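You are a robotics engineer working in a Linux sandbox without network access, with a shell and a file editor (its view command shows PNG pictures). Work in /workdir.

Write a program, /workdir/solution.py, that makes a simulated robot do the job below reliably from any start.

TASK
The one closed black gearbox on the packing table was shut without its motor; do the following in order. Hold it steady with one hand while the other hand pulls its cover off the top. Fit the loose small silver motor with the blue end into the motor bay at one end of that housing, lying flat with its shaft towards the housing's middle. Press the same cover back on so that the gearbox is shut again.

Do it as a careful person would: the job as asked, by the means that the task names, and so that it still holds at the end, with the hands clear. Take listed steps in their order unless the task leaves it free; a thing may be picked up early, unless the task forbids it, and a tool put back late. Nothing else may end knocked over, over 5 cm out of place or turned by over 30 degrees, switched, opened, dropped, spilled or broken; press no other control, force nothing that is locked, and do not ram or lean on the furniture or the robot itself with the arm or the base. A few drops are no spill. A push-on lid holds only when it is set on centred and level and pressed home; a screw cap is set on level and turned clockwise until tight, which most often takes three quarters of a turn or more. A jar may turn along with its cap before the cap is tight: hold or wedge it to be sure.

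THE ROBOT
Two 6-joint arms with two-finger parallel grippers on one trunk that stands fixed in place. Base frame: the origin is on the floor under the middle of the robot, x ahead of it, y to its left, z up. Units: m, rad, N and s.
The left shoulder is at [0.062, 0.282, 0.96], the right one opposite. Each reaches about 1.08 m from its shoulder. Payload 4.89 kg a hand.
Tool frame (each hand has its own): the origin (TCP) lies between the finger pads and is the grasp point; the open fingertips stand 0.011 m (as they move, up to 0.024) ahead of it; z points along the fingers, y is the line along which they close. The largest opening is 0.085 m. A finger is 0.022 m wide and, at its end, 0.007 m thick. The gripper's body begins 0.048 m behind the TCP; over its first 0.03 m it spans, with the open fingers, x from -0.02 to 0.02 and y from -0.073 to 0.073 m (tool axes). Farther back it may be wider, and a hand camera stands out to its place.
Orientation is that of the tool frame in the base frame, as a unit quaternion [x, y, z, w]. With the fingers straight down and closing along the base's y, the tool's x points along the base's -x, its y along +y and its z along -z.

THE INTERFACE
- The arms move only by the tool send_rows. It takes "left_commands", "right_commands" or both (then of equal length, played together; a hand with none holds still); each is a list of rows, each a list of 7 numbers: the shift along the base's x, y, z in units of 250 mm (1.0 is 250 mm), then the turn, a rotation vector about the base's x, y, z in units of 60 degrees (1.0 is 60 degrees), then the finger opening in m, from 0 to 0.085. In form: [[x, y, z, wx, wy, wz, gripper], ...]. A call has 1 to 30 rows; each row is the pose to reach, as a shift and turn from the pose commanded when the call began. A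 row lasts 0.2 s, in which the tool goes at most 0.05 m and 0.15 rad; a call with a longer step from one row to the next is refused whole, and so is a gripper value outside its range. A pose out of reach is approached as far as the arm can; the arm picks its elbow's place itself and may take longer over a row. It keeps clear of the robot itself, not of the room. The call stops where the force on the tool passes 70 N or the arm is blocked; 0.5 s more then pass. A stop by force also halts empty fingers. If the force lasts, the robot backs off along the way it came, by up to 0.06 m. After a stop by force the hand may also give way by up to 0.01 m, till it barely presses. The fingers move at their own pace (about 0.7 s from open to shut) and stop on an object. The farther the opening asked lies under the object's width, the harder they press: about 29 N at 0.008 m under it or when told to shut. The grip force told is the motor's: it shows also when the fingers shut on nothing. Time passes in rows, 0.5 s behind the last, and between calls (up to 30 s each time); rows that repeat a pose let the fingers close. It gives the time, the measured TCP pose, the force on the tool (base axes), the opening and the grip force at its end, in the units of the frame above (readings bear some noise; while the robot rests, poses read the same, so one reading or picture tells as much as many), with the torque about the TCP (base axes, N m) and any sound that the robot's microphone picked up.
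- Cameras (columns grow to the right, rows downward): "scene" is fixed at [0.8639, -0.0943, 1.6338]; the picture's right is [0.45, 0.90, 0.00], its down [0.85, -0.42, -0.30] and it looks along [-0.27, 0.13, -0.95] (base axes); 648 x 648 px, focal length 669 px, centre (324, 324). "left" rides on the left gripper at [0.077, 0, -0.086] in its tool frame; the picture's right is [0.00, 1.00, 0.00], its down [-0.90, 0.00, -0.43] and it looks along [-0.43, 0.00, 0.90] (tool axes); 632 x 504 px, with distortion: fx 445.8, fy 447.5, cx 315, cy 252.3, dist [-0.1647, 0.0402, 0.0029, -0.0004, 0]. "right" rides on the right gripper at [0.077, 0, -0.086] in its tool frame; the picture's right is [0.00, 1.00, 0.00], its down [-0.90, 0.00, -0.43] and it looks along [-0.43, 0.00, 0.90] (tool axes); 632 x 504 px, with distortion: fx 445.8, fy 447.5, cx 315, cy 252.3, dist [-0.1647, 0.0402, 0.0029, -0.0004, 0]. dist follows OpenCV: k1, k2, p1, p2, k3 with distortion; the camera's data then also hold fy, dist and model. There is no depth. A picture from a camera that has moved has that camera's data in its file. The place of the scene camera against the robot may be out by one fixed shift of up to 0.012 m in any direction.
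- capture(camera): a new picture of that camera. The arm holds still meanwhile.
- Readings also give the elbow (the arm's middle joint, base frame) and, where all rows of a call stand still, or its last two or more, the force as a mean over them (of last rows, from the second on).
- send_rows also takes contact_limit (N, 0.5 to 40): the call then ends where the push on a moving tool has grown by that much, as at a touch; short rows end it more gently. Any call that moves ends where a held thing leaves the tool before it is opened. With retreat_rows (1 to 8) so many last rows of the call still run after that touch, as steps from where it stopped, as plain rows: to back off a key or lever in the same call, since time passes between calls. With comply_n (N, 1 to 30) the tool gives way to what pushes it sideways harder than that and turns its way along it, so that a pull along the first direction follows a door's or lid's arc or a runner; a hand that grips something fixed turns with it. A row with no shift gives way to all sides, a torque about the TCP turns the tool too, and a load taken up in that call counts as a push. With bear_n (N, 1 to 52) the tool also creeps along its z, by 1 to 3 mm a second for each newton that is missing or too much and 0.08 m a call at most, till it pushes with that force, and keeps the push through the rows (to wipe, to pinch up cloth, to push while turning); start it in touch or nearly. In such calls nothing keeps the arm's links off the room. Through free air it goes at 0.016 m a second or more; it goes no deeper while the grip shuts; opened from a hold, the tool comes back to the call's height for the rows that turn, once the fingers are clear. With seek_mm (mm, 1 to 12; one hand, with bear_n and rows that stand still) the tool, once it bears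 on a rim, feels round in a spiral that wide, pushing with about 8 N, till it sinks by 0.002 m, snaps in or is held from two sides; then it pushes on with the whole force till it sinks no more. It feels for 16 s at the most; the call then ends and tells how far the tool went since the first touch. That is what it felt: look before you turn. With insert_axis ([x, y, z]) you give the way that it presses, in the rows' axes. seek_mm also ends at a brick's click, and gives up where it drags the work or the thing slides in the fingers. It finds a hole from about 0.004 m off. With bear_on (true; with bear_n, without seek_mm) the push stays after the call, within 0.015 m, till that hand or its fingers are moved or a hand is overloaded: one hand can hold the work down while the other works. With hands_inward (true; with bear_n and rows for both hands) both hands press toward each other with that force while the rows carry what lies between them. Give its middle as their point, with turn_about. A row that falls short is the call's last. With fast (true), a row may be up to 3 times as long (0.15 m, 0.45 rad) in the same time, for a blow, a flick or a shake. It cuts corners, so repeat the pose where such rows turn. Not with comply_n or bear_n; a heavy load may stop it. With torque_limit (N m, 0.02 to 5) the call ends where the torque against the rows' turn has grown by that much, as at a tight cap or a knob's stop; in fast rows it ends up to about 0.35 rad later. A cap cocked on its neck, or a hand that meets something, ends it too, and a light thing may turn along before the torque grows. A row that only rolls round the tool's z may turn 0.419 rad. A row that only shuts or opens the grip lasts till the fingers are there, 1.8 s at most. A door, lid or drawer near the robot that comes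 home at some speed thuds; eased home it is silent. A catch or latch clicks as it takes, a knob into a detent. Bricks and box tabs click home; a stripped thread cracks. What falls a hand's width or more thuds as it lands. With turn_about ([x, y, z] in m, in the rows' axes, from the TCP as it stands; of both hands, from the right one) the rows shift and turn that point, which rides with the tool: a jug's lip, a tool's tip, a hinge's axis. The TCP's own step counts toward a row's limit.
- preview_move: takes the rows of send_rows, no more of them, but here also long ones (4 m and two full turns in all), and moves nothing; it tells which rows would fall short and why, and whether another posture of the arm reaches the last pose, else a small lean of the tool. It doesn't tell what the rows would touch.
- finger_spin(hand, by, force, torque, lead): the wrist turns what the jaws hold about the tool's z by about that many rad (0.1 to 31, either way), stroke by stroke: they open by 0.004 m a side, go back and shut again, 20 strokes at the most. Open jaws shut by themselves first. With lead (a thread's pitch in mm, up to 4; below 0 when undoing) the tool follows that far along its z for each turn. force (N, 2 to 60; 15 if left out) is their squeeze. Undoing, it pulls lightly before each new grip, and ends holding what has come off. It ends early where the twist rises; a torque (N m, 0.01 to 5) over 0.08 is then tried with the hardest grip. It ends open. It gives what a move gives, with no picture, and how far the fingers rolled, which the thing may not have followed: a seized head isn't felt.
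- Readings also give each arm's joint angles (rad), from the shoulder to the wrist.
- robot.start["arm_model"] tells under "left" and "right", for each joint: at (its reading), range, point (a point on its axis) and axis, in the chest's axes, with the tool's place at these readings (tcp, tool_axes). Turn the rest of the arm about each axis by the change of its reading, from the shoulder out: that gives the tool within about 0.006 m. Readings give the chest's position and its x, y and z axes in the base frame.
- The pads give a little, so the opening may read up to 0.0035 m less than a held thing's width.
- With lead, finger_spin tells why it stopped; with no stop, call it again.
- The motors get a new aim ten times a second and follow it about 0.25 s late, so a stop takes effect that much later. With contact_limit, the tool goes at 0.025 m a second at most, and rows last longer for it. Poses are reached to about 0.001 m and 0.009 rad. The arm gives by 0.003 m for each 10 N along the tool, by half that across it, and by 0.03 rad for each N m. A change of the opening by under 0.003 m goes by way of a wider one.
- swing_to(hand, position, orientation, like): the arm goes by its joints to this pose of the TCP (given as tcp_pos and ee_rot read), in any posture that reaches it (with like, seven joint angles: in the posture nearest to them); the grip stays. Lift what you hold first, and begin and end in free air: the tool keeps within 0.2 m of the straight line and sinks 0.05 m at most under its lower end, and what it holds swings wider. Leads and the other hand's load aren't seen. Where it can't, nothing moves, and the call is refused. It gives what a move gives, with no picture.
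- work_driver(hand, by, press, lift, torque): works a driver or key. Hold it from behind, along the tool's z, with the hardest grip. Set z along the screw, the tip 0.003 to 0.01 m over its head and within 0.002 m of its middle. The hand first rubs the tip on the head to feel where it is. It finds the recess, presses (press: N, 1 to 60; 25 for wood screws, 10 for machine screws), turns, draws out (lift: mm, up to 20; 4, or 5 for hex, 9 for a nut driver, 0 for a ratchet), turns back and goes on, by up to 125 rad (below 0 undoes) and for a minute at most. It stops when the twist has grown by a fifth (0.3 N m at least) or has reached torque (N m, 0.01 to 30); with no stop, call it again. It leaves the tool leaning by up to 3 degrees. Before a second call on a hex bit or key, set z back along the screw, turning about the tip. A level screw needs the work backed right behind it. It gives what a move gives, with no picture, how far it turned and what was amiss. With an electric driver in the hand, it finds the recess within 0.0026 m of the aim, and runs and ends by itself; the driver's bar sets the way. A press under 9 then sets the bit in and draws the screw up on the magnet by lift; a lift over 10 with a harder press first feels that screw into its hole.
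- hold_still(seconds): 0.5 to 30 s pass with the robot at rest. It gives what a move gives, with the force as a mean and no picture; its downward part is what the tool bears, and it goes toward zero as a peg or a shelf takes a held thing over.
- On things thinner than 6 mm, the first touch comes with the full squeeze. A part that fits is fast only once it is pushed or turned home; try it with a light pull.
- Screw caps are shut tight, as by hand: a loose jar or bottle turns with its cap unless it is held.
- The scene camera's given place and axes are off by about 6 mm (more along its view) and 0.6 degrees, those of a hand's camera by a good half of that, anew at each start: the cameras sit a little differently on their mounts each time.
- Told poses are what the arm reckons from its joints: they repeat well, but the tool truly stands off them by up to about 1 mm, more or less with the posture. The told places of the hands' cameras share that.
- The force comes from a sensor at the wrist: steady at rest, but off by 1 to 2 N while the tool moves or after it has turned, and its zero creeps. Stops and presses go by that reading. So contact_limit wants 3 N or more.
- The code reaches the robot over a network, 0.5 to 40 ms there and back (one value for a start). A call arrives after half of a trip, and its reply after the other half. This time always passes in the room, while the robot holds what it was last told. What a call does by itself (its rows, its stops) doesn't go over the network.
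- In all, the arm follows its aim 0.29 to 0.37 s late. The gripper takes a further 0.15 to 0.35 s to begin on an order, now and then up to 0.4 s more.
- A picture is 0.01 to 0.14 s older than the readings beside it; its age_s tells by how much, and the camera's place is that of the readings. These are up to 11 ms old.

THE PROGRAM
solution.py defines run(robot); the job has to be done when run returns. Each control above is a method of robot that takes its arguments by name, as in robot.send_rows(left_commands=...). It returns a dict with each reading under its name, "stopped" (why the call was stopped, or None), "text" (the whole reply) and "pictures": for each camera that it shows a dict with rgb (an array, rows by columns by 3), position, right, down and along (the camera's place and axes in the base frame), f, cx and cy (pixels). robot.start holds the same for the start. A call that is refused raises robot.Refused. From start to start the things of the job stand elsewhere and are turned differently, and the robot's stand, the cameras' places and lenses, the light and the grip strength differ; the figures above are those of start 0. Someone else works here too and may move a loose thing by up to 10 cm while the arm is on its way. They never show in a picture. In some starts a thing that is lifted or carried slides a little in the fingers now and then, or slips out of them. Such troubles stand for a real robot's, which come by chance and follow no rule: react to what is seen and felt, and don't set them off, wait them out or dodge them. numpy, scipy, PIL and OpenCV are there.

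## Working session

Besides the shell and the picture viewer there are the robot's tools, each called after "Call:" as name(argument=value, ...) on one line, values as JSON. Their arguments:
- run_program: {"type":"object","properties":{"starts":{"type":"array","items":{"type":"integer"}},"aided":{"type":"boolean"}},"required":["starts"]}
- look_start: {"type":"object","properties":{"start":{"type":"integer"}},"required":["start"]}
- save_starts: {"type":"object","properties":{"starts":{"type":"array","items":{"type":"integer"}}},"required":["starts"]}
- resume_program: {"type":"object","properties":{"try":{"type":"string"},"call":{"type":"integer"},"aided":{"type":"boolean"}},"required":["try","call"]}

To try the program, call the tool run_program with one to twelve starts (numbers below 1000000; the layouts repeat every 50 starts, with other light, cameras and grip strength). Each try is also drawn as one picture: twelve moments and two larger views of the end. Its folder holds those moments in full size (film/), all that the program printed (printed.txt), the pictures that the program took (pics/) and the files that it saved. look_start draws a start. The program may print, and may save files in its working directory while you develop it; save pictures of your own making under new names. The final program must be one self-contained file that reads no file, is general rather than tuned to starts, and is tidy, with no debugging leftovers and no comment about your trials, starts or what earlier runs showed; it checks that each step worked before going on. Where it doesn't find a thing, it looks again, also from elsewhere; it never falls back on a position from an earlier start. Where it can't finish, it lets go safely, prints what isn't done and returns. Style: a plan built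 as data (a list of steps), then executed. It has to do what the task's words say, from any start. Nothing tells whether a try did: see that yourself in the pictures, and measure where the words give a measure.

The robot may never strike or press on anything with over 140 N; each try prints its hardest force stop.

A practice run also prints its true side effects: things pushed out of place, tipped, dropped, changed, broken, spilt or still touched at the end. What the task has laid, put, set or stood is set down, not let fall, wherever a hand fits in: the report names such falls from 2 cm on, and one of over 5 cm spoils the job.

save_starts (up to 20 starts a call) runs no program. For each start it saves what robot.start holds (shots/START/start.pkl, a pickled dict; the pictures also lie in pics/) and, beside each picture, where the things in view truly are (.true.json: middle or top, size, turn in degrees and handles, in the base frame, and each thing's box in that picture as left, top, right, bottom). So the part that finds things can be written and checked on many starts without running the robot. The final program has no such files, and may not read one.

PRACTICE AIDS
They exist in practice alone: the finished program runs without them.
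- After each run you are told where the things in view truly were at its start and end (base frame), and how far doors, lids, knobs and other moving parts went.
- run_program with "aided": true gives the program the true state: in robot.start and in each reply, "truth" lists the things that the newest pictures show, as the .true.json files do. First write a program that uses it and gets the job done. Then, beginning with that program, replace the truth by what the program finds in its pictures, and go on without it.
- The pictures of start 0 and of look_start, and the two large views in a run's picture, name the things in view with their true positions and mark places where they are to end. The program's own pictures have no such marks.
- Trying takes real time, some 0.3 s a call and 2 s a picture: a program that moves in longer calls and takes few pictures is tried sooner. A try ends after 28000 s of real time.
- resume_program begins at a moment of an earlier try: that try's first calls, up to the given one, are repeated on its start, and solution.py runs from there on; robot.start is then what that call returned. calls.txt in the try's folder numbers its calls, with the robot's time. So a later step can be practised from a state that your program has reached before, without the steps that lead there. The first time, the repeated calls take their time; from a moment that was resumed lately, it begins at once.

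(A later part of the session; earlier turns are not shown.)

```bash
cd /workdir && ls && ls runs | tail -5 && cp solution.py dev/_probe_current.py && cat build.sh && wc -l src/*.py && cat dev/probe_stress.py
```

```text
bak
build.sh
crop.py
dev
lay.py
pics
runs
shots
solution.py
src
start0
054_start48
055_start48
056_start48
057_start48
058_start48
#!/bin/bash
# build.sh [final]
cd /workdir
if [ "$1" = final ]; then cat src/p[1-4]_*.py | grep -v 'if DEBUG' > solution.py; else cat src/p[1-4]_*.py src/dbg.py > solution.py; fi
python3 -c "import ast;ast.parse(open('solution.py').read())" && wc -l solution.py
  121 src/dbg.py
  128 src/p1_head.py
  298 src/p2_vision.py
  281 src/p3_arm.py
  771 src/p4_job.py
 1599 total
"""Open the closed gearbox, fit the loose motor, and press the cover back on.

The two halves of the gearbox are flush and only a centimetre high, so fingers
coming from above cannot hold one half without the other. The right hand
therefore lets the narrow end stand out over the table's side edge, where the
left hand holds the housing like a vise. The right hand does the work and at
last puts the gearbox back where it stood.
"""
from collections import namedtuple
from itertools import islice

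import cv2
import numpy as np
from scipy.ndimage import gaussian_filter1d, map_coordinates
from scipy.spatial.transform import Rotation

MM = 0.001
UP = np.array([0.0, 0.0, 1.0])


class Trouble(Exception):
    """A step did not go as planned."""


# ---------------------------------------------------------------- geometry

def unit(vector):
    return vector / np.linalg.norm(vector)


def heading(angle):
    return np.array([np.cos(angle), np.sin(angle), 0.0])


def wrap(angle):
    return (angle + np.pi) % (2 * np.pi) - np.pi


def turn(rotation_vector):
    return Rotation.from_rotvec(rotation_vector).as_matrix()


def turn_between(start, end):
    return Rotation.from_matrix(end @ start.T).as_rotvec()


def frame(z, y):
    return np.column_stack([np.cross(y, z), y, z])


def aim(yaw, tilt=0.0):
    """Tool axes: fingers down, leaning by tilt towards yaw, where the camera looks."""
    ahead = heading(yaw)
    return frame(ahead * np.sin(tilt) - UP * np.cos(tilt), np.cross(UP, ahead))


class Place(namedtuple("Place", "point yaw")):
    """Where a part lies: the middle of its underside, and the way that it points."""

    def at(self, along=0.0, across=0.0, up=0.0):
        return self.carry(np.array([along, across, up]))

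    def carry(self, points):
        return self.point + points @ turn(UP * self.yaw).T

    def local(self, points):
        return (points - self.point) @ turn(UP * self.yaw)

    def shifted(self, along=0.0, across=0.0, up=0.0):
        return Place(self.at(along, across, up), self.yaw)

    def reversed(self):
        return Place(self.point, self.yaw + np.pi)

    def distance(self, other):
        return np.linalg.norm((self.point - other.point)[:2])


# ---------------------------------------------------------------- the parts

WIDE, NARROW, MOTOR_WIDTH = 0.026, 0.020, 0.0195


def block(xs, ys, zs):
    """The corners of a box whose bounds are given in millimetres."""
    return np.array([(x, y, z) for x in xs for y in ys for z in zs], float) * MM


def barrel(xs, radius, middle, flat):
    """A lying cylinder, cut flat at the given distance above and below its axis."""
    angles = np.linspace(0, 2 * np.pi, 36, endpoint=False)
    return np.array([(x, radius * np.cos(a), middle + np.clip(radius * np.sin(a), -flat, flat))
                     for x in xs for a in angles]) * MM


def shell(height):
    """The gearbox's outline: a wide part with the motor bay, then a narrow part."""
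    return [block((-57, 20), (-13, 13), (0, height)), block((20, 57), (-10, 10), (0, height))]


class Part:
    """A part's shape as convex pieces. Its x runs from the wide or blue end to the other.

    The face is what stands out in a picture: of a glossy part whose sides mirror the table,
    only the top.
    """

    def __init__(self, name, pieces, glossy):
        self.name, self.pieces = name, pieces
        self.corners = np.vstack(pieces)
        self.width, self.height = np.ptp(self.corners[:, 1]), self.corners[:, 2].max()
        self.face = [piece[piece[:, 2] > 0] for piece in pieces] if glossy else pieces

    def near(self, place, points, margin):
        """Which points lie, seen from above, within a margin of the part at this place."""
        bounds = self.corners.max(axis=0)[:2] + margin
        return np.all(np.abs(place.local(points)[..., :2]) < bounds, axis=-1)


GEARBOX = Part("gearbox", shell(21), glossy=True)
HOUSING = Part("housing", shell(11), glossy=True)
COVER = Part("cover", shell(10), glossy=True)
TIPPED = Part("tipped gearbox", [block((-57, 20), (-10.5, 10.5), (0, 26)),
                                 block((12, 57), (-10.5, 10.5), (0, 23))], glossy=True)
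MOTOR = Part("motor", [barrel((-12.4, 12.4), 9.8, 7.5, 7.7), barrel((12, 19.5), 3.3, 7.5, 3.3)],
             glossy=False)
BLUE_END = barrel((-12.4, -6.5), 9.5, 7.5, 7.5)
CAN = barrel((-6.5, 12.4), 9.5, 7.5, 7.5)


# ---------------------------------------------------------------- vision

def tip_reach(opening):
    """How far the fingertips stand ahead of the tool's origin."""
    return np.interp(opening, [0.0, 0.03, 0.045, 0.06, 0.075, 0.085],
                     [0.0237, 0.0237, 0.0223, 0.0195, 0.015, 0.011])


def finger_pads(opening):
    gap, tip = opening / 2 / MM, tip_reach(opening) / MM
    return [block((-11, 11), (side * gap, side * (gap + 7)), (tip - 37, tip)) for side in (-1, 1)]


def finger_shapes(opening):
    """Generous outlines of both fingers with their links, in the tool frame."""
    gap, tip = opening / 2 / MM, tip_reach(opening) / MM
    shapes = []
    for side in (-1, 1):
        shapes.append(block((-12, 12), (side * (gap - 1), side * (gap + 16)), (tip - 40, tip + 1)))
        shapes.append(block((-20, 20), (side * (gap + 3), side * (gap + 50)), (-60, tip - 30)))
    return shapes


class View:
    """A picture, its camera, and how much each pixel looks like bare table or like blue."""

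    def __init__(self, picture, hand=None):
        self.position = np.array(picture["position"], float)
        axes = np.column_stack([picture["right"], picture["down"], picture["along"]])
        self.axes = Rotation.from_matrix(axes).as_matrix()
        self.focal = np.array([picture["f"], picture.get("fy", picture["f"])])
        self.centre = np.array([picture["cx"], picture["cy"]])
        self.distortion = picture.get("dist", (0, 0, 0, 0, 0))
        self.rgb = np.asarray(picture["rgb"])
        smooth = cv2.GaussianBlur(self.rgb.astype(np.float32), (0, 0), 0.7) + 4
        red, green, blue = cv2.split(smooth)
        warmth = np.log(red / blue)
        lit = red > 0.5 * np.percentile(red, 90)
        wood = lit & (warmth > np.percentile(warmth[lit], 92) - 0.15)
        tone = red - 0.62 * np.exp(np.median(warmth[wood])) * blue
        self.wood = np.clip(tone / np.median(tone[wood]), -0.2, 1.5).astype(np.float32)
        self.tint = np.clip(1 + (warmth - np.median(warmth[wood])) / 0.35, 0, 1.2)
        self.blue = np.clip((np.log(blue / np.maximum(red, green)) - 0.2) / 0.3, 0, 1)
        self.seen = np.ones(red.shape, np.float32)
        if hand is not None:
            self.position += hand.axes @ hand.camera_shift
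            for shape in finger_shapes(hand.opening):
                self.hide(hand.point + shape @ hand.axes.T)

    def project(self, points):
        local = (points - self.position) @ self.axes
        x, y = np.moveaxis(local[..., :2] / np.maximum(local[..., 2:], 1e-3), -1, 0)
        k1, k2, p1, p2, k3 = self.distortion
        r = np.minimum(x * x + y * y, 2.0)
        radial = 1 + r * (k1 + r * (k2 + r * k3))
        bent = np.stack([x * radial + 2 * p1 * x * y + p2 * (r + 2 * x * x),
                         y * radial + 2 * p2 * x * y + p1 * (r + 2 * y * y)], -1)
        return bent * self.focal + self.centre

    def hull(self, points):
        return cv2.convexHull(self.project(points).astype(np.float32))

    def hide(self, points):
        cv2.fillConvexPoly(self.seen, np.round(self.hull(points)).astype(np.int32), 0)

    def keep_to(self, table):
        """Hide all but the table's top, the one background that the parts stand out from."""
        rows, columns = np.indices(self.seen.shape, np.float32)
        (fx, fy), (cx, cy) = self.focal, self.centre
        matrix = np.array([[fx, 0, cx], [0, fy, cy], [0, 0, 1]])
        rays = cv2.undistortPoints(np.dstack([columns, rows]).reshape(-1, 1, 2), matrix,
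                                   np.array(self.distortion, float))
        rays = np.dstack([rays.reshape(*rows.shape, 2), np.ones(rows.shape)]) @ self.axes.T
        lengths = (table.corner.point[2] - self.position[2]) / np.minimum(rays[..., 2:], -1e-3)
        self.seen *= table.holds(self.position + rays * lengths, 2 * MM)
        return self

    @staticmethod
    def read(image, pixels):
        return map_coordinates(image, [pixels[..., 1], pixels[..., 0]], order=1)

    def flatten(self, image, points):
        """The image's values at a grid of points in the room."""
        return cv2.remap(image, self.project(points).astype(np.float32), None, cv2.INTER_LINEAR)

    def cue(self, part):
        """Silver stands out from the table by its tint alone, black also by its darkness."""
        return self.tint if part is MOTOR else self.wood

    def outline(self, pieces):
        """Points on the silhouette of convex pieces, with outward normals in the picture."""
        hulls = [self.hull(piece) for piece in pieces]
        points, normals = [], []
        for piece in pieces:
            pixels = self.project(piece).astype(np.float32)
            ring = cv2.convexHull(pixels, returnPoints=False)[:, 0]
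            lengths = np.linalg.norm(pixels[np.roll(ring, -1)] - pixels[ring], axis=1)
            ends = np.cumsum(lengths)
            for mark in np.arange(0.5, ends[-1], 2.0):
                edge = np.searchsorted(ends, mark)
                a, b = ring[edge], ring[(edge + 1) % len(ring)]
                point = piece[b] + (piece[a] - piece[b]) * (ends[edge] - mark) / lengths[edge]
                dx, dy = (pixels[b] - pixels[a]) / lengths[edge]
                points.append(point)
                normals.append((dy, -dx))
        points, normals = np.array(points), np.array(normals)
        probes = self.project(points) + 2.5 * normals
        keep = [all(cv2.pointPolygonTest(hull, tuple(probe), False) < 0 for hull in hulls)
                for probe in probes]
        return points[keep], normals[keep]

    def edges(self, image, pixels, normals, reach):
        """Along each normal, the offset and strength of the best step from part to table."""
        steps = np.arange(-reach - 2, reach + 2.01, 0.5)
        lines = pixels[:, None] + normals[:, None] * steps[:, None]
        slope = gaussian_filter1d(self.read(image, lines), 1.6, order=1, mode="nearest")
        best = 4 + np.argmax((slope * np.exp(-0.5 * (steps / reach) ** 2))[:, 4:-4], axis=1)
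        before, peak, after = (slope[np.arange(len(best)), best + k] for k in (-1, 0, 1))
        fine = np.clip((before - after) / np.minimum(2 * (before - 2 * peak + after), -1e-6), -1, 1)
        visible = self.read(self.seen, lines).min(axis=1) > 0.99
        return steps[best] + 0.5 * fine, np.clip(peak / 0.05, 0, 1) ** 2, visible

    def fit(self, image, pieces, placed, start, spread, reaches, usable=None):
        """Move the pieces until their silhouette lies on the picture's edges.

        placed(points, values) puts model points into the room. Returns the values, the
        share of the visible silhouette that lies on an edge, and the share that is visible.
        """
        values, spread = np.array(start, float), np.array(spread, float)
        for reach in reaches:
            origin = placed(np.zeros(3), values)
            axes = placed(np.eye(3), values) - origin
            points, normals = self.outline([placed(piece, values) for piece in pieces])
            points = (points - origin) @ axes.T
            if usable is not None:
                points, normals = points[usable(points)], normals[usable(points)]
            pixels = self.project(placed(points, values))
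            offsets, strength, visible = self.edges(image, pixels, normals, reach)
            moves = [self.project(placed(points, values + nudge)) - pixels
                     for nudge in np.diag(spread) * 1e-3]
            slopes = np.column_stack([(move * normals).sum(1) * 1e3 for move in moves])
            change = np.zeros(len(values))
            for _ in range(4):
                misfit = offsets - slopes @ change
                weights = strength * visible / (1 + (misfit / (0.4 * reach)) ** 2)
                normal = slopes.T * weights
                change = np.linalg.solve(normal @ slopes + np.eye(len(values)), normal @ offsets)
            values += change * spread
        on_edge = (np.abs(misfit) < 1.5) & (strength > 0.3) & visible
        return values, on_edge.sum() / max(visible.sum(), 1), visible.mean()

    def fit_part(self, part, guess, usable=None, doubt=2 * MM):
        """Refine the place of a part that lies flat at the guess's height."""
        def placed(points, values):
            return Place(np.array([values[0], values[1], guess.point[2]]), values[2]).carry(points)

        scale = self.focal[0] / np.linalg.norm(guess.point - self.position)
        wide = max(2.5, doubt * scale)
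        (x, y, yaw), match, share = self.fit(
            self.cue(part), part.face, placed, [*guess.point[:2], guess.yaw], [0.01, 0.01, 0.3],
            [wide, wide, max(2.5, wide / 2), 2.5, 2.5], usable)
        return Place(np.array([x, y, guess.point[2]]), yaw), match, share

    def matches(self, part, middle, radius, cell, allowed):
        """Places near middle where the part's shape fits a top view of the table, best first."""
        size = int((part.pieces[1][:, 0].max() + 0.02 + 2 * part.height) / cell)
        span = np.arange(-size - int(radius / cell), size + int(radius / cell) + 1) * cell
        grid = middle + np.stack([*np.meshgrid(span, span), np.zeros((len(span),) * 2)], -1)
        seen = self.flatten(self.seen, grid)
        bare = (np.clip(2 * self.flatten(self.cue(part), grid) - 0.5, 0, 1) - 0.5) * seen
        blue = self.flatten(self.blue, grid) * seen
        eye = self.position - middle

        def stencil(pieces, yaw):
            image = np.zeros((2 * size + 1,) * 2, np.uint8)
            for piece in pieces:
                rays = piece @ turn(UP * yaw).T - eye
                corners = ((eye - rays * eye[2] / rays[:, 2:])[:, :2] / cell + size) * 16
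                cv2.fillConvexPoly(image, cv2.convexHull(corners.astype(np.int32)), 1, shift=4)
            return image

        def mean(image, mask):
            return cv2.filter2D(image, -1, (mask / max(np.abs(mask).sum(), 1)).astype(np.float32))

        best, best_yaw = np.full(bare.shape, -9.0), np.zeros(bare.shape)
        for yaw in np.radians(np.arange(0, 360, 7.5)):
            inside = stencil(part.pieces, yaw)
            gap = cv2.distanceTransform(1 - inside, cv2.DIST_L2, 5) * cell
< truncated lines 347-1207 >
...shift) > 0.02:
        raise Trouble("the fingers are not seen clearly against the table")
    hand.camera_shift = shift

    hand.set_grip(0.0)
    touched = hand.feel(-UP * 0.06)
    height = hand.point[2] - tip_reach(0)
    hand.go(spot + UP * 0.08)
    if not touched:
        raise Trouble("the table was not felt where it was seen")
    job.table = Table(job.left.view, height)


def choose_site(job):
    """Sight the table's left edge from close by, at a place that both arms reach well."""
    table = job.table
    depth = np.clip(0.585 - table.corner.point @ heading(table.corner.yaw), 0.14, 0.24)
    edge = table.corner.shifted(depth)
    job.right.set_grip(0.085)
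    job.travel(Pose(edge.at(0, -0.03, 0.08 + 0.02 * (job.mishaps % 3)), edge.yaw + np.pi / 2, 0))
    view = job.right.look()
    (offset, twist), match, _ = view.fit(
        view.wood, [block((-70, 70), (0, 60), (0,))],
        lambda points, values: Place(edge.at(0, values[0]), edge.yaw + values[1]).carry(points),
        [0, 0], [0.02, 0.05], [40, 20, 8, 3, 3], lambda points: points[:, 1] < 0.1 * MM)
    if match < 0.5:
        raise Trouble("the table's left edge is not seen clearly")
    edge = Place(edge.at(0, offset), edge.yaw + twist)
    table.corner = edge.shifted(-depth)
    job.site = Place(edge.at(0, -OVERHANG_START), edge.yaw + np.pi / 2)


def survey(job):
    """Map the table, and find the gearbox and the motor on it."""
    views = list(islice(job.overviews(), 3))
    for part in (GEARBOX, MOTOR):
        sightings = (job.spot(view, part, middle, 0.3) for view, middle in views)
        job.places[part] = next(filter(None, sightings), None) or job.search(part)


def ready_vise(job):
    """Turn the left arm so that its hand lies level beside the table's edge."""
    point, axes = job.vise_pose(job.site, back=VISE_BACK, up=0.1)
    entry, entry_axes = point + heading(job.table.corner.yaw) * 0.08, turn(UP * 0.5) @ axes
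    angles = joint_angles("left", entry, entry_axes, flip=-1)
    if angles is None:
        raise Trouble("the left hand cannot reach the table's edge")
    job.left.swing(entry, entry_axes, angles)
    job.left.set_grip(0.045)
    job.left.go(point, axes)
    job.left.go(point - UP * 0.1)


def clear_site(job):
    """Move the motor if it lies where the gearbox or its cover has to go."""
    if job.motor_fitted:
        return
    along, across, _ = job.site.local((job.places.get(MOTOR) or job.look_for(MOTOR)).point)
    if along > -0.15 and -0.08 < across < 0.14:
        job.stage(MOTOR)


def bring_gearbox(job):
    if not job.clamped:
        job.relocate(GEARBOX, GEARBOX_GRIPS, [job.site], 0.007)


def hold_housing(job):
    """Shut the left hand on the housing's narrow end, under the seam."""
    if job.clamped:
        return
    place = job.measure(GEARBOX)
    job.left.go(*job.vise_pose(place, back=VISE_BACK))
    point, axes = job.vise_pose(place)
    blocked = job.left.move(point, axes, step=0.005, contact_limit=6)
    if not blocked:
        job.left.settle(point, axes)
    if blocked or abs(job.left.set_grip(0.0) - NARROW) > 2.5 * MM:
        job.unclamp()
        raise Trouble("the left hand did not get hold of the housing")
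    job.places[HOUSING] = job.places.pop(GEARBOX)


def pull_cover(job):
    """Pull the cover straight up off the held housing, and lay it down beside it."""
    hand, housing = job.right, job.places[HOUSING]
    hand.set_grip(PULLING_GRIP.opening)
    view = job.look_down_on(housing)
    if view.fit_wide_end(HOUSING, housing)[1] > max(0.8, view.fit_wide_end(GEARBOX, housing)[1]):
        return
    rim, aside = housing.shifted(up=HOUSING.height), housing.shifted(-0.048, 0.065)
    if view.blue_spot(aside.point, 0.09, lambda at: COVER.near(aside, at, 0.02)) is not None:
        job.places.pop(MOTOR, None)
        raise Trouble("the motor lies where the cover has to go")
    job.grasp(COVER, PULLING_GRIP, rim, NARROW)
    resting = job.left.force[2]
    hand.shift(UP * 0.02, step=0.002, rest=2, contact_limit=35)
    job.check_hold()
    if job.left.opening < EMPTY:
        job.unclamp()
        job.places.pop(GEARBOX)
        job.held = job.held._replace(part=GEARBOX)
        raise Trouble("the housing slipped out of the left hand")
    if job.left.force[2] - resting > 4:
        hand.move(PULLING_GRIP.pose(rim).point, step=0.004)
        job.release()
        raise Trouble("the cover did not come off")
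    job.carry(aside)
    job.set_down(expect_room=False)
    job.look_for(COVER)


def clear_bay(job):
    """Drag the motor away if it has fallen on or against the housing and not into its bay."""
    housing = job.places[HOUSING]
    view = job.look_down_on(housing.shifted(-0.045))
    blue = view.blue_spot(housing.at(-0.04), 0.07, lambda at: HOUSING.near(housing, at, 0.028))
    if blue is not None:
        along, across, _ = housing.local(blue)
        if abs(along - SEAT[0] + 0.012) > 0.008 or abs(across) > 0.006:
            job.drag(MOTOR, Place(blue + 0.01 * unit(housing.point - blue), housing.yaw))
            raise Trouble("the motor lay against the housing")


def insert_motor(job):
    """Lower the motor into the bay, slide it up to the bay's front wall, and let it sink in."""
    hand = job.right
    housing = job.measure(HOUSING)
    if hand.view.shows_blue(housing.shifted(*SEAT)):
        return
    entry = housing.shifted(SEAT[0] - 3.5 * MM)
    job.fetch(MOTOR, FITTING_GRIP, entry.shifted(up=0.015), MOTOR_WIDTH)
    job.carry(entry)
    above = FITTING_GRIP.pose(entry).moved(UP * (HOUSING.height + 3 * MM))
    hand.settle(above.point, above.axes)
    hand.feel(-UP * 0.012)
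    job.check_hold()
    if housing.local(hand.point)[2] - tip_reach(0) > HOUSING.height + 2.5 * MM:
        raise Trouble("the motor does not go down into the bay")
    hand.shift(UP * 0.9 * MM, rest=2)
    ahead = heading(housing.yaw)
    resting = job.left.force @ ahead
    for _ in range(14):
        hand.shift(ahead * 0.8 * MM, rest=2)
        if job.left.force @ ahead - resting > 1.4:
            job.release(0.03)
            return
    raise Trouble("the bay's front wall was not felt")


def motor_lies_flat(job, housing):
    """Feel with the shut fingertips whether the motor's top is as low as it should be."""
    hand = job.right
    hand.set_grip(0.0)
    job.travel(Pose(housing.at(SEAT[0], 0, tip_reach(0) + 0.035), housing.yaw, 0))
    if not hand.shift(-UP * 0.011, step=0.005, contact_limit=5):
        hand.feel(-UP * 0.012)
    top = housing.local(hand.point)[2] - tip_reach(0)
    hand.go(hand.told[0] + UP * 0.025)
    return abs(top - SEAT[2] - 0.0148) < 1.2 * MM


def seat_motor(job):
    """See and feel that the motor lies flat in the bay; else push it home, or take it out."""
    hand = job.right
    housing = job.measure(HOUSING)
    seat = housing.shifted(*SEAT)
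    job.places.pop(MOTOR, None)
    if not hand.view.shows_blue(seat):
        raise Trouble("the motor's blue end is not seen in the bay")
    job.motor_fitted = motor_lies_flat(job, housing)
    if not job.motor_fitted:
        behind = housing.at(SEAT[0] - 0.038, 0, tip_reach(0) + HOUSING.height + 1.5 * MM)
        hand.go(behind + UP * 0.025)
        hand.settle(behind, aim(housing.yaw))
        hand.feel(heading(housing.yaw) * 0.016)
        hand.go(behind + UP * 0.025, step=0.01)
        job.motor_fitted = motor_lies_flat(job, housing)
    if not job.motor_fitted:
        job.grasp(MOTOR, LIFTING_OUT_GRIP, seat)
        job.carry(job.free_spots(MOTOR)[0])
        job.set_down(expect_room=False)
        raise Trouble("the motor did not lie flat in the bay")


def close_cover(job):
    """Set the cover on the housing, press it home, and try it with a light pull."""
    hand = job.right
    housing = job.measure(HOUSING)
    rim = housing.shifted(up=HOUSING.height)
    job.fetch(COVER, CLOSING_GRIP, rim.shifted(up=0.015), WIDE)
    offset = CLOSING_GRIP.pose(Place(np.zeros(3), 0.0)).point
    for nudge in np.array([0.5, 1.7, -0.7, 2.9, -1.9]) * MM:
        job.carry(housing.shifted(-0.015))
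        true_offset, tilt, match = hand.look().fit_held(COVER, hand, offset)
        if match < 0.7:
            raise Trouble("the cover is not seen clearly in the fingers")
        home = rim.shifted(nudge).carry(true_offset)
        hand.settle(home + UP * 0.009, aim(housing.yaw, tilt))
        resting = job.left.force[2]
        hand.move(home - UP * 0.007, step=0.002, rest=2, contact_limit=25)
        for lift in np.array([3.0, 4.5, 6.0, 7.5]) * MM:
            hand.move(home + UP * lift, step=0.003, rest=2)
            job.check_hold()
            if job.left.force[2] - resting > 2.5:
                hand.move(home)
                job.release()
                job.places.pop(COVER)
                return
    raise Trouble("the cover did not snap on")


def return_gearbox(job):
    job.unclamp()
    job.relocate(GEARBOX, GEARBOX_GRIPS, [job.home], 0.01)


def withdraw(job):
    job.travel(job.within_reach(job.right.pose.moved(UP * 0.08)))


# ---------------------------------------------------------------- the plan

# A step that fails is tried again, or the plan goes back to the step that it names.
Step = namedtuple("Step", "name action again_from", defaults=[None])

PLAN = [
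    Step("find the table", find_table),
    Step("gauge the table", gauge_table),
    Step("choose the work site", choose_site),
    Step("find the gearbox and the motor", survey),
    Step("ready the holding hand", ready_vise),
    Step("clear the work site", clear_site),
    Step("bring the gearbox to the holding hand", bring_gearbox, again_from=clear_site),
    Step("hold the housing", hold_housing, again_from=clear_site),
    Step("pull the cover off", pull_cover, again_from=clear_site),
    Step("clear the motor bay", clear_bay),
    Step("put the motor into its bay", insert_motor, again_from=clear_bay),
    Step("seat the motor", seat_motor, again_from=clear_bay),
    Step("press the cover back on", close_cover, again_from=pull_cover),
    Step("put the gearbox back", return_gearbox),
    Step("withdraw the hand", withdraw),
]


def run(robot):
    job = Job(robot)
    actions = [step.action for step in PLAN]
    failures = [0] * len(PLAN)
    index, upset = 0, False
    while index < len(PLAN) and max(failures) < ATTEMPTS:
        step = PLAN[index]
        try:
            if upset:
                job.recover()
            step.action(job)
            index, upset = index + 1, False
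        except (Trouble, robot.Refused) as trouble:
            print(f"Could not {step.name}: {trouble}.")
            failures[index] += 1
            job.mishaps += 1
            index, upset = actions.index(step.again_from or step.action), True
    if index == len(PLAN):
        print("The motor is fitted and the gearbox is shut.")
        return
    try:
        job.let_go()
    except (Trouble, robot.Refused) as trouble:
        print(f"Could not let go cleanly: {trouble}.")
    print("Not done:", ", ".join(step.name for step in PLAN[np.argmax(failures):]) + ".")


VARIANTS, CYCLES, SEED = ["both", "both", "cover"], 75, 2


def run(robot):
    readings = dict(robot.start)
    send = robot.send_rows
    heard, phase = [], ["start"]
    log = open("log.txt", "w")

    class Spy:
        def send_rows(self, **kw):
            r = send(**kw)
            for l in r["text"].split("\n"):
                if l.startswith("heard"):
                    heard.append((phase[0], l[7:]))
            return r

    def see():
        for camera in ("right", "scene"):
            found = {t["name"]: t for t in robot.capture(camera=camera).get("truth", [])}
            if "closed gearbox" in found and "gearbox cover" in found:
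                return found["closed gearbox"], found["gearbox cover"]

    rng = np.random.default_rng(SEED)
    hand = Hand(Spy(), "right", readings)
    spots = [Place(np.array([0.66, 0.03, 0.76]), np.radians(100)), Place(np.array([0.696, -0.053, 0.76]), np.radians(45))]
    pops = 0
    for cycle in range(CYCLES):
        variant = VARIANTS[cycle % len(VARIANTS)]
        box, cover = see()
        if box["tilt"] > 5:
            print("tipped", cycle); break
        true = Place(np.array([*box["centre"][:2], 0.76]), np.radians(box["yaw"]))
        tilt = np.radians(rng.choice([0, 1, -1, 2, -2, 3, -3, 5, -5]))
        err = rng.normal(0, [2 * MM, 0.7 * MM, 0.3 * MM, np.radians(1)])
        place = Place(true.at(*err[:3]), true.yaw + err[3])
        grip = Grip(0, 0, -0.01, 0.003 if variant == "both" else 0.0125, 0.02, 0.05)
        pose = grip.pose(place)
        tips = pose.point - UP * tip_reach(0)
        pose = Pose(tips - aim(pose.yaw, tilt) @ (0, 0, tip_reach(0)) + UP * 0.011 * abs(np.sin(tilt)), pose.yaw, tilt)
        heard.clear()
        phase[0] = "approach"
        hand.set_grip(0.05)
        hand.move(pose.backed(0.035).point, pose.axes)
        hand.move(pose.point, pose.axes, step=0.005, contact_limit=8)
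        phase[0] = "grip"
        hand.set_grip(0.0)
        phase[0] = "rise"
        hand.shift(UP * 0.027, step=0.015)
        phase[0] = "carry"
        goal = grip.pose(spots[cycle % 2]).moved(UP * 0.027)
        hand.move(goal.point, goal.axes, step=0.015)
        hand.move(goal.point, goal.axes)
        slipped = hand.opening < EMPTY
        if slipped:
            hand.set_grip(0.05)
            print(cycle, variant, "slip", list(heard), file=log, flush=True)
            if not heard:
                hand.move(goal.point + UP * 0.03, goal.axes)
                continue
        phase[0] = "lower"
        first = hand.shift(-UP * 0.025, step=0.004, rest=0, contact_limit=12)
        f1, second = hand.force[2], None
        if not first:
            phase[0] = "feel"
            second = rng.choice([4, 5, 6, 7])
            hand.shift(-UP * second * MM, step=MM, rest=0, contact_limit=20)
        f2, z = hand.force[2], hand.point[2] - goal.point[2] + 0.027
        phase[0] = "open"
        hand.set_grip(0.05)
        phase[0] = "back"
        hand.shift(UP * 0.05, step=0.015)
        line = (cycle, variant, round(np.degrees(tilt)), (err[:3] / MM).round(1), round(np.degrees(err[3]), 1), "slip" if slipped else "", first, f1, second, f2, round(z / MM, 1), list(heard))
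        print(*line, file=log, flush=True)
        if any("pop" in h[1] for h in heard):
            pops += 1
            print(*line)
            box, cover = see()
            print("   ", box["centre"], cover["centre"], cover["yaw"], cover["tilt"])
            heard.clear()
            hand.set_grip(0.0)
            top = np.array([*cover["centre"][:2], 0.781 + tip_reach(0)])
            hand.go(top + UP * 0.005, aim(np.radians(cover["yaw"])))
            hand.move(top - UP * 0.006, step=0.002, rest=2, contact_limit=20)
            hand.go(top + UP * 0.03)
            if not any("snap" in h[1] for h in heard):
                print("    no snap again"); break
    print("cycles", cycle + 1, "pops", pops)
```

```bash
cd /workdir && cat src/p1_head.py src/p3_arm.py
```

```text
"""Open the closed gearbox, fit the loose motor, and press the cover back on.

The two halves of the gearbox are flush and only a centimetre high, so fingers
coming from above cannot hold one half without the other. The right hand
therefore lets the narrow end stand out over the table's side edge, where the
left hand holds the housing like a vise. The right hand does the work and at
last puts the gearbox back where it stood.
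"""
from collections import namedtuple
from itertools import islice

import cv2
import numpy as np
from scipy.ndimage import gaussian_filter1d, map_coordinates
from scipy.spatial.transform import Rotation

MM = 0.001
UP = np.array([0.0, 0.0, 1.0])


class Trouble(Exception):
    """A step did not go as planned."""


# ---------------------------------------------------------------- geometry

def unit(vector):
    return vector / np.linalg.norm(vector)


def heading(angle):
    return np.array([np.cos(angle), np.sin(angle), 0.0])


def wrap(angle):
    return (angle + np.pi) % (2 * np.pi) - np.pi


def turn(rotation_vector):
    return Rotation.from_rotvec(rotation_vector).as_matrix()


def turn_between(start, end):
    return Rotation.from_matrix(end @ start.T).as_rotvec()


def frame(z, y):
    return np.column_stack([np.cross(y, z), y, z])


def aim(yaw, tilt=0.0):
    """Tool axes: fingers down, leaning by tilt towards yaw, where the camera looks."""
    ahead = heading(yaw)
    return frame(ahead * np.sin(tilt) - UP * np.cos(tilt), np.cross(UP, ahead))


class Place(namedtuple("Place", "point yaw")):
    """Where a part lies: the middle of its underside, and the way that it points."""

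    def at(self, along=0.0, across=0.0, up=0.0):
        return self.carry(np.array([along, across, up]))

    def carry(self, points):
        return self.point + points @ turn(UP * self.yaw).T

    def local(self, points):
        return (points - self.point) @ turn(UP * self.yaw)

    def shifted(self, along=0.0, across=0.0, up=0.0):
        return Place(self.at(along, across, up), self.yaw)

    def reversed(self):
        return Place(self.point, self.yaw + np.pi)

    def distance(self, other):
        return np.linalg.norm((self.point - other.point)[:2])


# ---------------------------------------------------------------- the parts

WIDE, NARROW, MOTOR_WIDTH = 0.026, 0.020, 0.0195


def block(xs, ys, zs):
    """The corners of a box whose bounds are given in millimetres."""
    return np.array([(x, y, z) for x in xs for y in ys for z in zs], float) * MM


def barrel(xs, radius, middle, flat):
    """A lying cylinder, cut flat at the given distance above and below its axis."""
    angles = np.linspace(0, 2 * np.pi, 36, endpoint=False)
    return np.array([(x, radius * np.cos(a), middle + np.clip(radius * np.sin(a), -flat, flat))
                     for x in xs for a in angles]) * MM


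def shell(height):
    """The gearbox's outline: a wide part with the motor bay, then a narrow part."""
    return [block((-57, 20), (-13, 13), (0, height)), block((20, 57), (-10, 10), (0, height))]


class Part:
    """A part's shape as convex pieces. Its x runs from the wide or blue end to the other.

    The face is what stands out in a picture: of a glossy part whose sides mirror the table,
    only the top.
    """

    def __init__(self, name, pieces, glossy):
        self.name, self.pieces = name, pieces
        self.corners = np.vstack(pieces)
        self.width, self.height = np.ptp(self.corners[:, 1]), self.corners[:, 2].max()
        self.face = [piece[piece[:, 2] > 0] for piece in pieces] if glossy else pieces

    def near(self, place, points, margin):
        """Which points lie, seen from above, within a margin of the part at this place."""
        bounds = self.corners.max(axis=0)[:2] + margin
        return np.all(np.abs(place.local(points)[..., :2]) < bounds, axis=-1)


GEARBOX = Part("gearbox", shell(21), glossy=True)
HOUSING = Part("housing", shell(11), glossy=True)
COVER = Part("cover", shell(10), glossy=True)
TIPPED = Part("tipped gearbox", [block((-57, 20), (-10.5, 10.5), (0, 26)),
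                                 block((12, 57), (-10.5, 10.5), (0, 23))], glossy=True)
MOTOR = Part("motor", [barrel((-12.4, 12.4), 9.8, 7.5, 7.7), barrel((12, 19.5), 3.3, 7.5, 3.3)],
             glossy=False)
BLUE_END = barrel((-12.4, -6.5), 9.5, 7.5, 7.5)
CAN = barrel((-6.5, 12.4), 9.5, 7.5, 7.5)


# ---------------------------------------------------------------- arms

SHOULDERS = {"left": np.array([0.06, 0.42, 0.96]), "right": np.array([0.06, -0.42, 0.96])}
UPPER_ARM, FOREARM, WRIST_OFFSET, WRIST_LINK, HAND_LENGTH = 0.425, 0.3922, 0.1333, 0.0997, 0.242
JOINTS_LOW = np.array([-2.9, -1.6, 0.12, -1.1, -2.9, -2.98])
JOINTS_HIGH = np.array([2.9, 1.9, 2.85, 4.7, 2.9, 2.98])
CAMERA_BEHIND = 0.077


def joint_angles(side, point, axes, flip=1):
    """The six joint angles for a tool pose with the elbow up, or None if out of reach."""
    mirror = np.array([1.0, 1.0 if side == "left" else -1.0, 1.0])
    x, z = axes[:, 0] * mirror, axes[:, 2] * mirror
    wrist = (point - SHOULDERS[side]) * mirror - HAND_LENGTH * z
    pan = np.arctan2(-wrist[1], wrist[0]) - np.arcsin(min(1, WRIST_OFFSET / np.hypot(*wrist[:2])))
    outward = heading(-pan)
    normal = np.cross(UP, outward)
    link = flip * unit(np.cross(z, normal))
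    reach, rise = (wrist - WRIST_LINK * link) @ np.column_stack([outward, UP])
    cosine = (reach ** 2 + rise ** 2 - UPPER_ARM ** 2 - FOREARM ** 2) / (2 * UPPER_ARM * FOREARM)
    if abs(cosine) > 1:
        return None
    elbow = np.arccos(cosine)
    droop = np.arctan2(FOREARM * np.sin(elbow), UPPER_ARM + FOREARM * cosine)
    lift = np.arctan2(reach, rise) - droop
    pitch = wrap(lift + elbow - np.arctan2(-link[2], link @ outward) - 1.8) + 1.8
    angles = np.array([pan, lift, elbow, pitch, flip * np.arccos(np.clip(-z @ normal, -1, 1)),
                       np.arctan2(x @ np.cross(z, link), -x @ link)])
    return angles if np.all((angles > JOINTS_LOW) & (angles < JOINTS_HIGH)) else None


def hand_spheres(opening):
    """Spheres (x, y, z, radius) in the tool frame that enclose the hand and its camera."""
    gap, tip = opening / 2 / MM, tip_reach(opening) / MM
    spheres = [(0, 0, z, 42) for z in (-85, -110, -135, -160)]
    spheres += [(0, 0, z, 62) for z in (-205, -245)]
    for side in (-1, 1):
        spheres += [(x, side * (gap + 3.5), tip - 5, 5.5) for x in (-7, 0, 7)]
        spheres += [(0, side * (gap + 5), tip - 18, 12), (0, side * (gap + 10), tip - 42, 18),
                    (0, side * (gap / 2 + 38), -60, 19), (80, side * 8, -96, 23)]
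        spheres += [(-42, side * 13, z, 16) for z in (-88, -106)]
    return np.array(spheres) * MM


class Pose(namedtuple("Pose", "point yaw tilt")):
    """A pose of the working hand, whose fingers always close along a level line."""

    @property
    def axes(self):
        return aim(self.yaw, self.tilt)

    @property
    def joints(self):
        return joint_angles("right", self.point, self.axes)

    def moved(self, shift):
        return self._replace(point=self.point + shift)

    def backed(self, distance):
        return self.moved(-distance * self.axes[:, 2])

    def line_to(self, goal, step):
        """Poses on the way to the goal, turning the way round that the wrist can."""
        short = wrap(goal.yaw - self.yaw)
        for swing in (short, short - np.sign(short) * 2 * np.pi):
            shift, lean = goal.point - self.point, goal.tilt - self.tilt
            count = int(max(np.linalg.norm(shift) / step, np.hypot(swing, lean) / 0.12)) + 1
            poses = [Pose(self.point + t * shift, self.yaw + t * swing, self.tilt + t * lean)
                     for t in np.arange(1, count + 1) / count]
            joints = [pose.joints for pose in poses]
            if all(q is not None for q in joints) and np.all(np.abs(np.diff(joints, axis=0)) < 0.8):
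                return poses
        return None


class Grip(namedtuple("Grip", "twist tilt along tips contact opening")):
    """How a part is held: the hand's twist and tilt against it, the place along it, the
    heights of the fingertips and of the contact over its underside, and the opening before."""

    def pose(self, place):
        yaw, slope, rise = place.yaw + self.twist, np.tan(self.tilt), self.contact - self.tips
        far = min(rise / max(slope, 1e-6), 0.022 / np.cos(self.tilt) - rise * slope)
        corner = place.at(self.along, up=self.tips) - heading(yaw) * (far - rise * slope) / 2
        return Pose(corner - aim(yaw, self.tilt) @ (0.011, 0, tip_reach(0)), yaw, self.tilt)


class Hand:
    """One arm: its readings, the pose that it was last told, and its moves."""

    def __init__(self, robot, side, readings):
        self.robot, self.side, self.readings = robot, side, readings
        self.camera_shift = np.zeros(3)
        self.told = (self.point, self.axes)
        self.grip = min(self.opening, 0.085)
        self.view = None

    @property
    def point(self):
        return np.array(self.readings[self.side + "_tcp_pos"])

    @property
    def axes(self):
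        return Rotation.from_quat(self.readings[self.side + "_ee_rot"]).as_matrix()

    @property
    def opening(self):
        return self.readings[self.side + "_gripper_width"]

    @property
    def force(self):
        return np.array(self.readings[self.side + "_ft_force"])

    @property
    def pose(self):
        point, axes = self.told
        yaw = np.arctan2(-axes[0, 1], axes[1, 1])
        return Pose(point, yaw, np.arctan2(axes[:, 2] @ heading(yaw), -axes[2, 2]))

    def follow(self, path, **limits):
        """Go through (point, axes) pairs. Returns whether the arm stopped on the way."""
        for first in range(0, len(path), 30):
            chunk = path[first:first + 30]
            rows = [[*((point - self.told[0]) / 0.25),
                     *(turn_between(self.told[1], axes) / (np.pi / 3)), self.grip]
                    for point, axes in chunk]
            reply = self.robot.send_rows(**{self.side + "_commands": rows}, **limits)
            self.readings.update(reply)
            if DEBUG: dbg_reply(self, reply)
            if reply["stopped"] or "out of reach" in reply["text"]:
                self.told = (self.point, self.axes)
                return True
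            self.told = chunk[-1]
        return False

    def move(self, point, axes=None, step=0.03, rest=1, **limits):
        """Go straight to a pose. Returns whether the arm stopped on the way."""
        start, start_axes = self.told
        twist = np.zeros(3) if axes is None else turn_between(start_axes, axes)
        count = int(max(np.linalg.norm(point - start) / step, np.linalg.norm(twist) / 0.12)) + 1
        path = [(start + t * (point - start), turn(t * twist) @ start_axes)
                for t in np.arange(1, count + 1) / count]
        return self.follow(path + path[-1:] * rest, **limits)

    def shift(self, vector, **options):
        return self.move(self.told[0] + vector, **options)

    def go(self, point, axes=None, step=0.03):
        """Go straight through free air."""
        if self.move(point, axes, step) or np.linalg.norm(self.point - point) > 0.008:
            raise Trouble(f"the {self.side} hand was stopped on its way")

    def settle(self, point, axes):
        """Go to a pose through free air, and correct what the servos leave over."""
        self.go(point, axes, step=0.015)
        for _ in range(3):
            if np.linalg.norm(self.point - point) < 0.5 * MM:
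                break
            self.told = (self.point, self.axes)
            self.move(point, axes, rest=2)

    def feel(self, vector):
        """Creep along the vector. Returns whether something was touched."""
        return self.shift(vector, step=1.0 * MM, rest=0, contact_limit=4)

    def wipe(self, vector):
        """Move along the vector while the fingertips press lightly on what they touch."""
        self.shift(np.zeros(3), rest=4, bear_n=5)
        self.shift(vector, step=0.004, bear_n=5)
        self.told = (self.point, self.axes)

        """Open or shut the fingers and wait for them. Returns the opening reached."""
        self.grip = opening
        for _ in range(4):
            before = self.opening
            self.follow([self.told] * 3)
            if abs(self.opening - opening) < 1.5 * MM:
                break
            if self.readings[self.side + "_grasp_force"] > 15 and self.opening <= before + MM:
                break
        return self.opening

    def swing(self, point, axes, angles):
        """Go by the joints to a pose, in the posture nearest to the given angles."""
        reply = self.robot.swing_to(hand=self.side, position=list(point),
                                    orientation=list(Rotation.from_matrix(axes).as_quat()),
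                                    like=list(np.insert(angles, 2, 0.0)))
        self.readings.update(reply)
        self.told = (self.point, self.axes)
        if reply["stopped"] or np.linalg.norm(self.point - point) > 0.01:
            raise Trouble(f"the {self.side} arm could not change its posture")

    def picture(self):
        reply = self.robot.capture(camera=self.side)
        self.readings.update(reply)
        if DEBUG: dbg_picture(self, reply)
        return reply["pictures"][self.side]

    def look(self):
        self.view = View(self.picture(), self)
        return self.view


# ---------------------------------------------------------------- the table

class Table:
    """The table's front left corner, and a map of where its top is bare.

    The corner's x runs from the front edge to the back, its y out over the left edge.
    """

    CELL = 0.003
    ORIGIN = np.array([0.0, -0.9])
    TALLEST = 0.32       # what stands on the table is taken to be this high
    JUT = 0.018          # and to jut out this far over its foot, as handles do

    def __init__(self, view, height):
        x, y = np.meshgrid(np.arange(0, 1.5, self.CELL), np.arange(0, 1.8, self.CELL))
        self.grid = np.stack([x + self.ORIGIN[0], y + self.ORIGIN[1], np.full(x.shape, height)], -1)
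        self.bare = np.zeros(x.shape, bool)
        self.distances = None
        self.corner = self.find_corner(view).shifted(up=height)
        self.add(view)

    def surface(self, view):
        """Where the view shows bare table, and where it shows something else."""
        seen = view.flatten(view.seen, self.grid) > 0.99
        wood = np.minimum(*(view.flatten(cue, self.grid) for cue in (view.wood, view.tint))) > 0.4
        return seen & wood, seen & ~wood

    def find_corner(self, view):
        bare, other = self.surface(view)
        bare = cv2.morphologyEx(bare.astype(np.uint8), cv2.MORPH_OPEN, np.ones((5, 5), np.uint8))
        count, labels, stats, _ = cv2.connectedComponentsWithStats(bare)
        if count < 2 or not other.any():
            raise Trouble("the table is not in view")
        top = labels == 1 + np.argmax(stats[1:, cv2.CC_STAT_AREA])
        rim = self.grid[top & (cv2.dilate(other.astype(np.uint8), np.ones((3, 3), np.uint8)) > 0)]

        def edges(yaw):
            depth, across, _ = (rim @ turn(UP * yaw)).T
            front = depth < np.percentile(depth, 1) + 0.005
            side = across > np.percentile(across, 99) - 0.005
            return front.sum(), side.sum(), np.median(depth[front]), np.median(across[side])

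        yaw = max(np.radians(np.arange(-10, 80, 0.25)), key=lambda angle: sum(edges(angle)[:2]))
        on_front, on_side, depth, across = edges(yaw)
        if min(on_front, on_side) * self.CELL < 0.15:
            raise Trouble("the table's front and left edges are not both in view")
        return Place(turn(UP * yaw) @ (depth, across, 0.0), yaw)

    def add(self, view):
        """Enter a view into the map. Whatever is large and not seen to be bare may be tall."""
        self.bare |= self.surface(view)[0]
        taken = (~self.bare & self.holds(self.grid, 0.025)).astype(np.uint8)
        patch = (self.grid[:31, :31] - self.grid[15, 15]) @ turn(UP * self.corner.yaw)
        square = (np.abs(patch).max(axis=-1) < 0.03).astype(np.uint8)
        tall = cv2.morphologyEx(taken, cv2.MORPH_OPEN, square)
        self.distances = cv2.distanceTransform(1 - tall, cv2.DIST_L2, 5) * self.CELL

    def holds(self, points, margin=0.0):
        local = self.corner.local(points)
        return (local[..., 0] > margin) & (local[..., 1] < -margin)

    def room(self, points):
        """The level distance from each point to the nearest tall thing."""
        return View.read(self.distances, (points[..., :2] - self.ORIGIN) / self.CELL)

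    def clearance(self, centres, radii):
        """The gap between spheres and the tall things."""
        heights = centres[:, 2] - self.corner.point[2]
        beside = np.maximum(self.room(centres) - np.clip(heights / 2, 0, self.JUT), 0)
        return np.min(np.hypot(beside, np.maximum(heights - self.TALLEST, 0)) - radii)

    def bare_spot(self, near):
        """The middle of a hand's breadth of bare table close to the given point."""
        free = cv2.distanceTransform(self.bare.astype(np.uint8), cv2.DIST_L2, 5) * self.CELL
        worth = 4 * np.minimum(free, 0.085) - np.linalg.norm(self.grid - near, axis=-1)
        return self.grid[np.unravel_index(np.argmax(worth), worth.shape)].copy()
```

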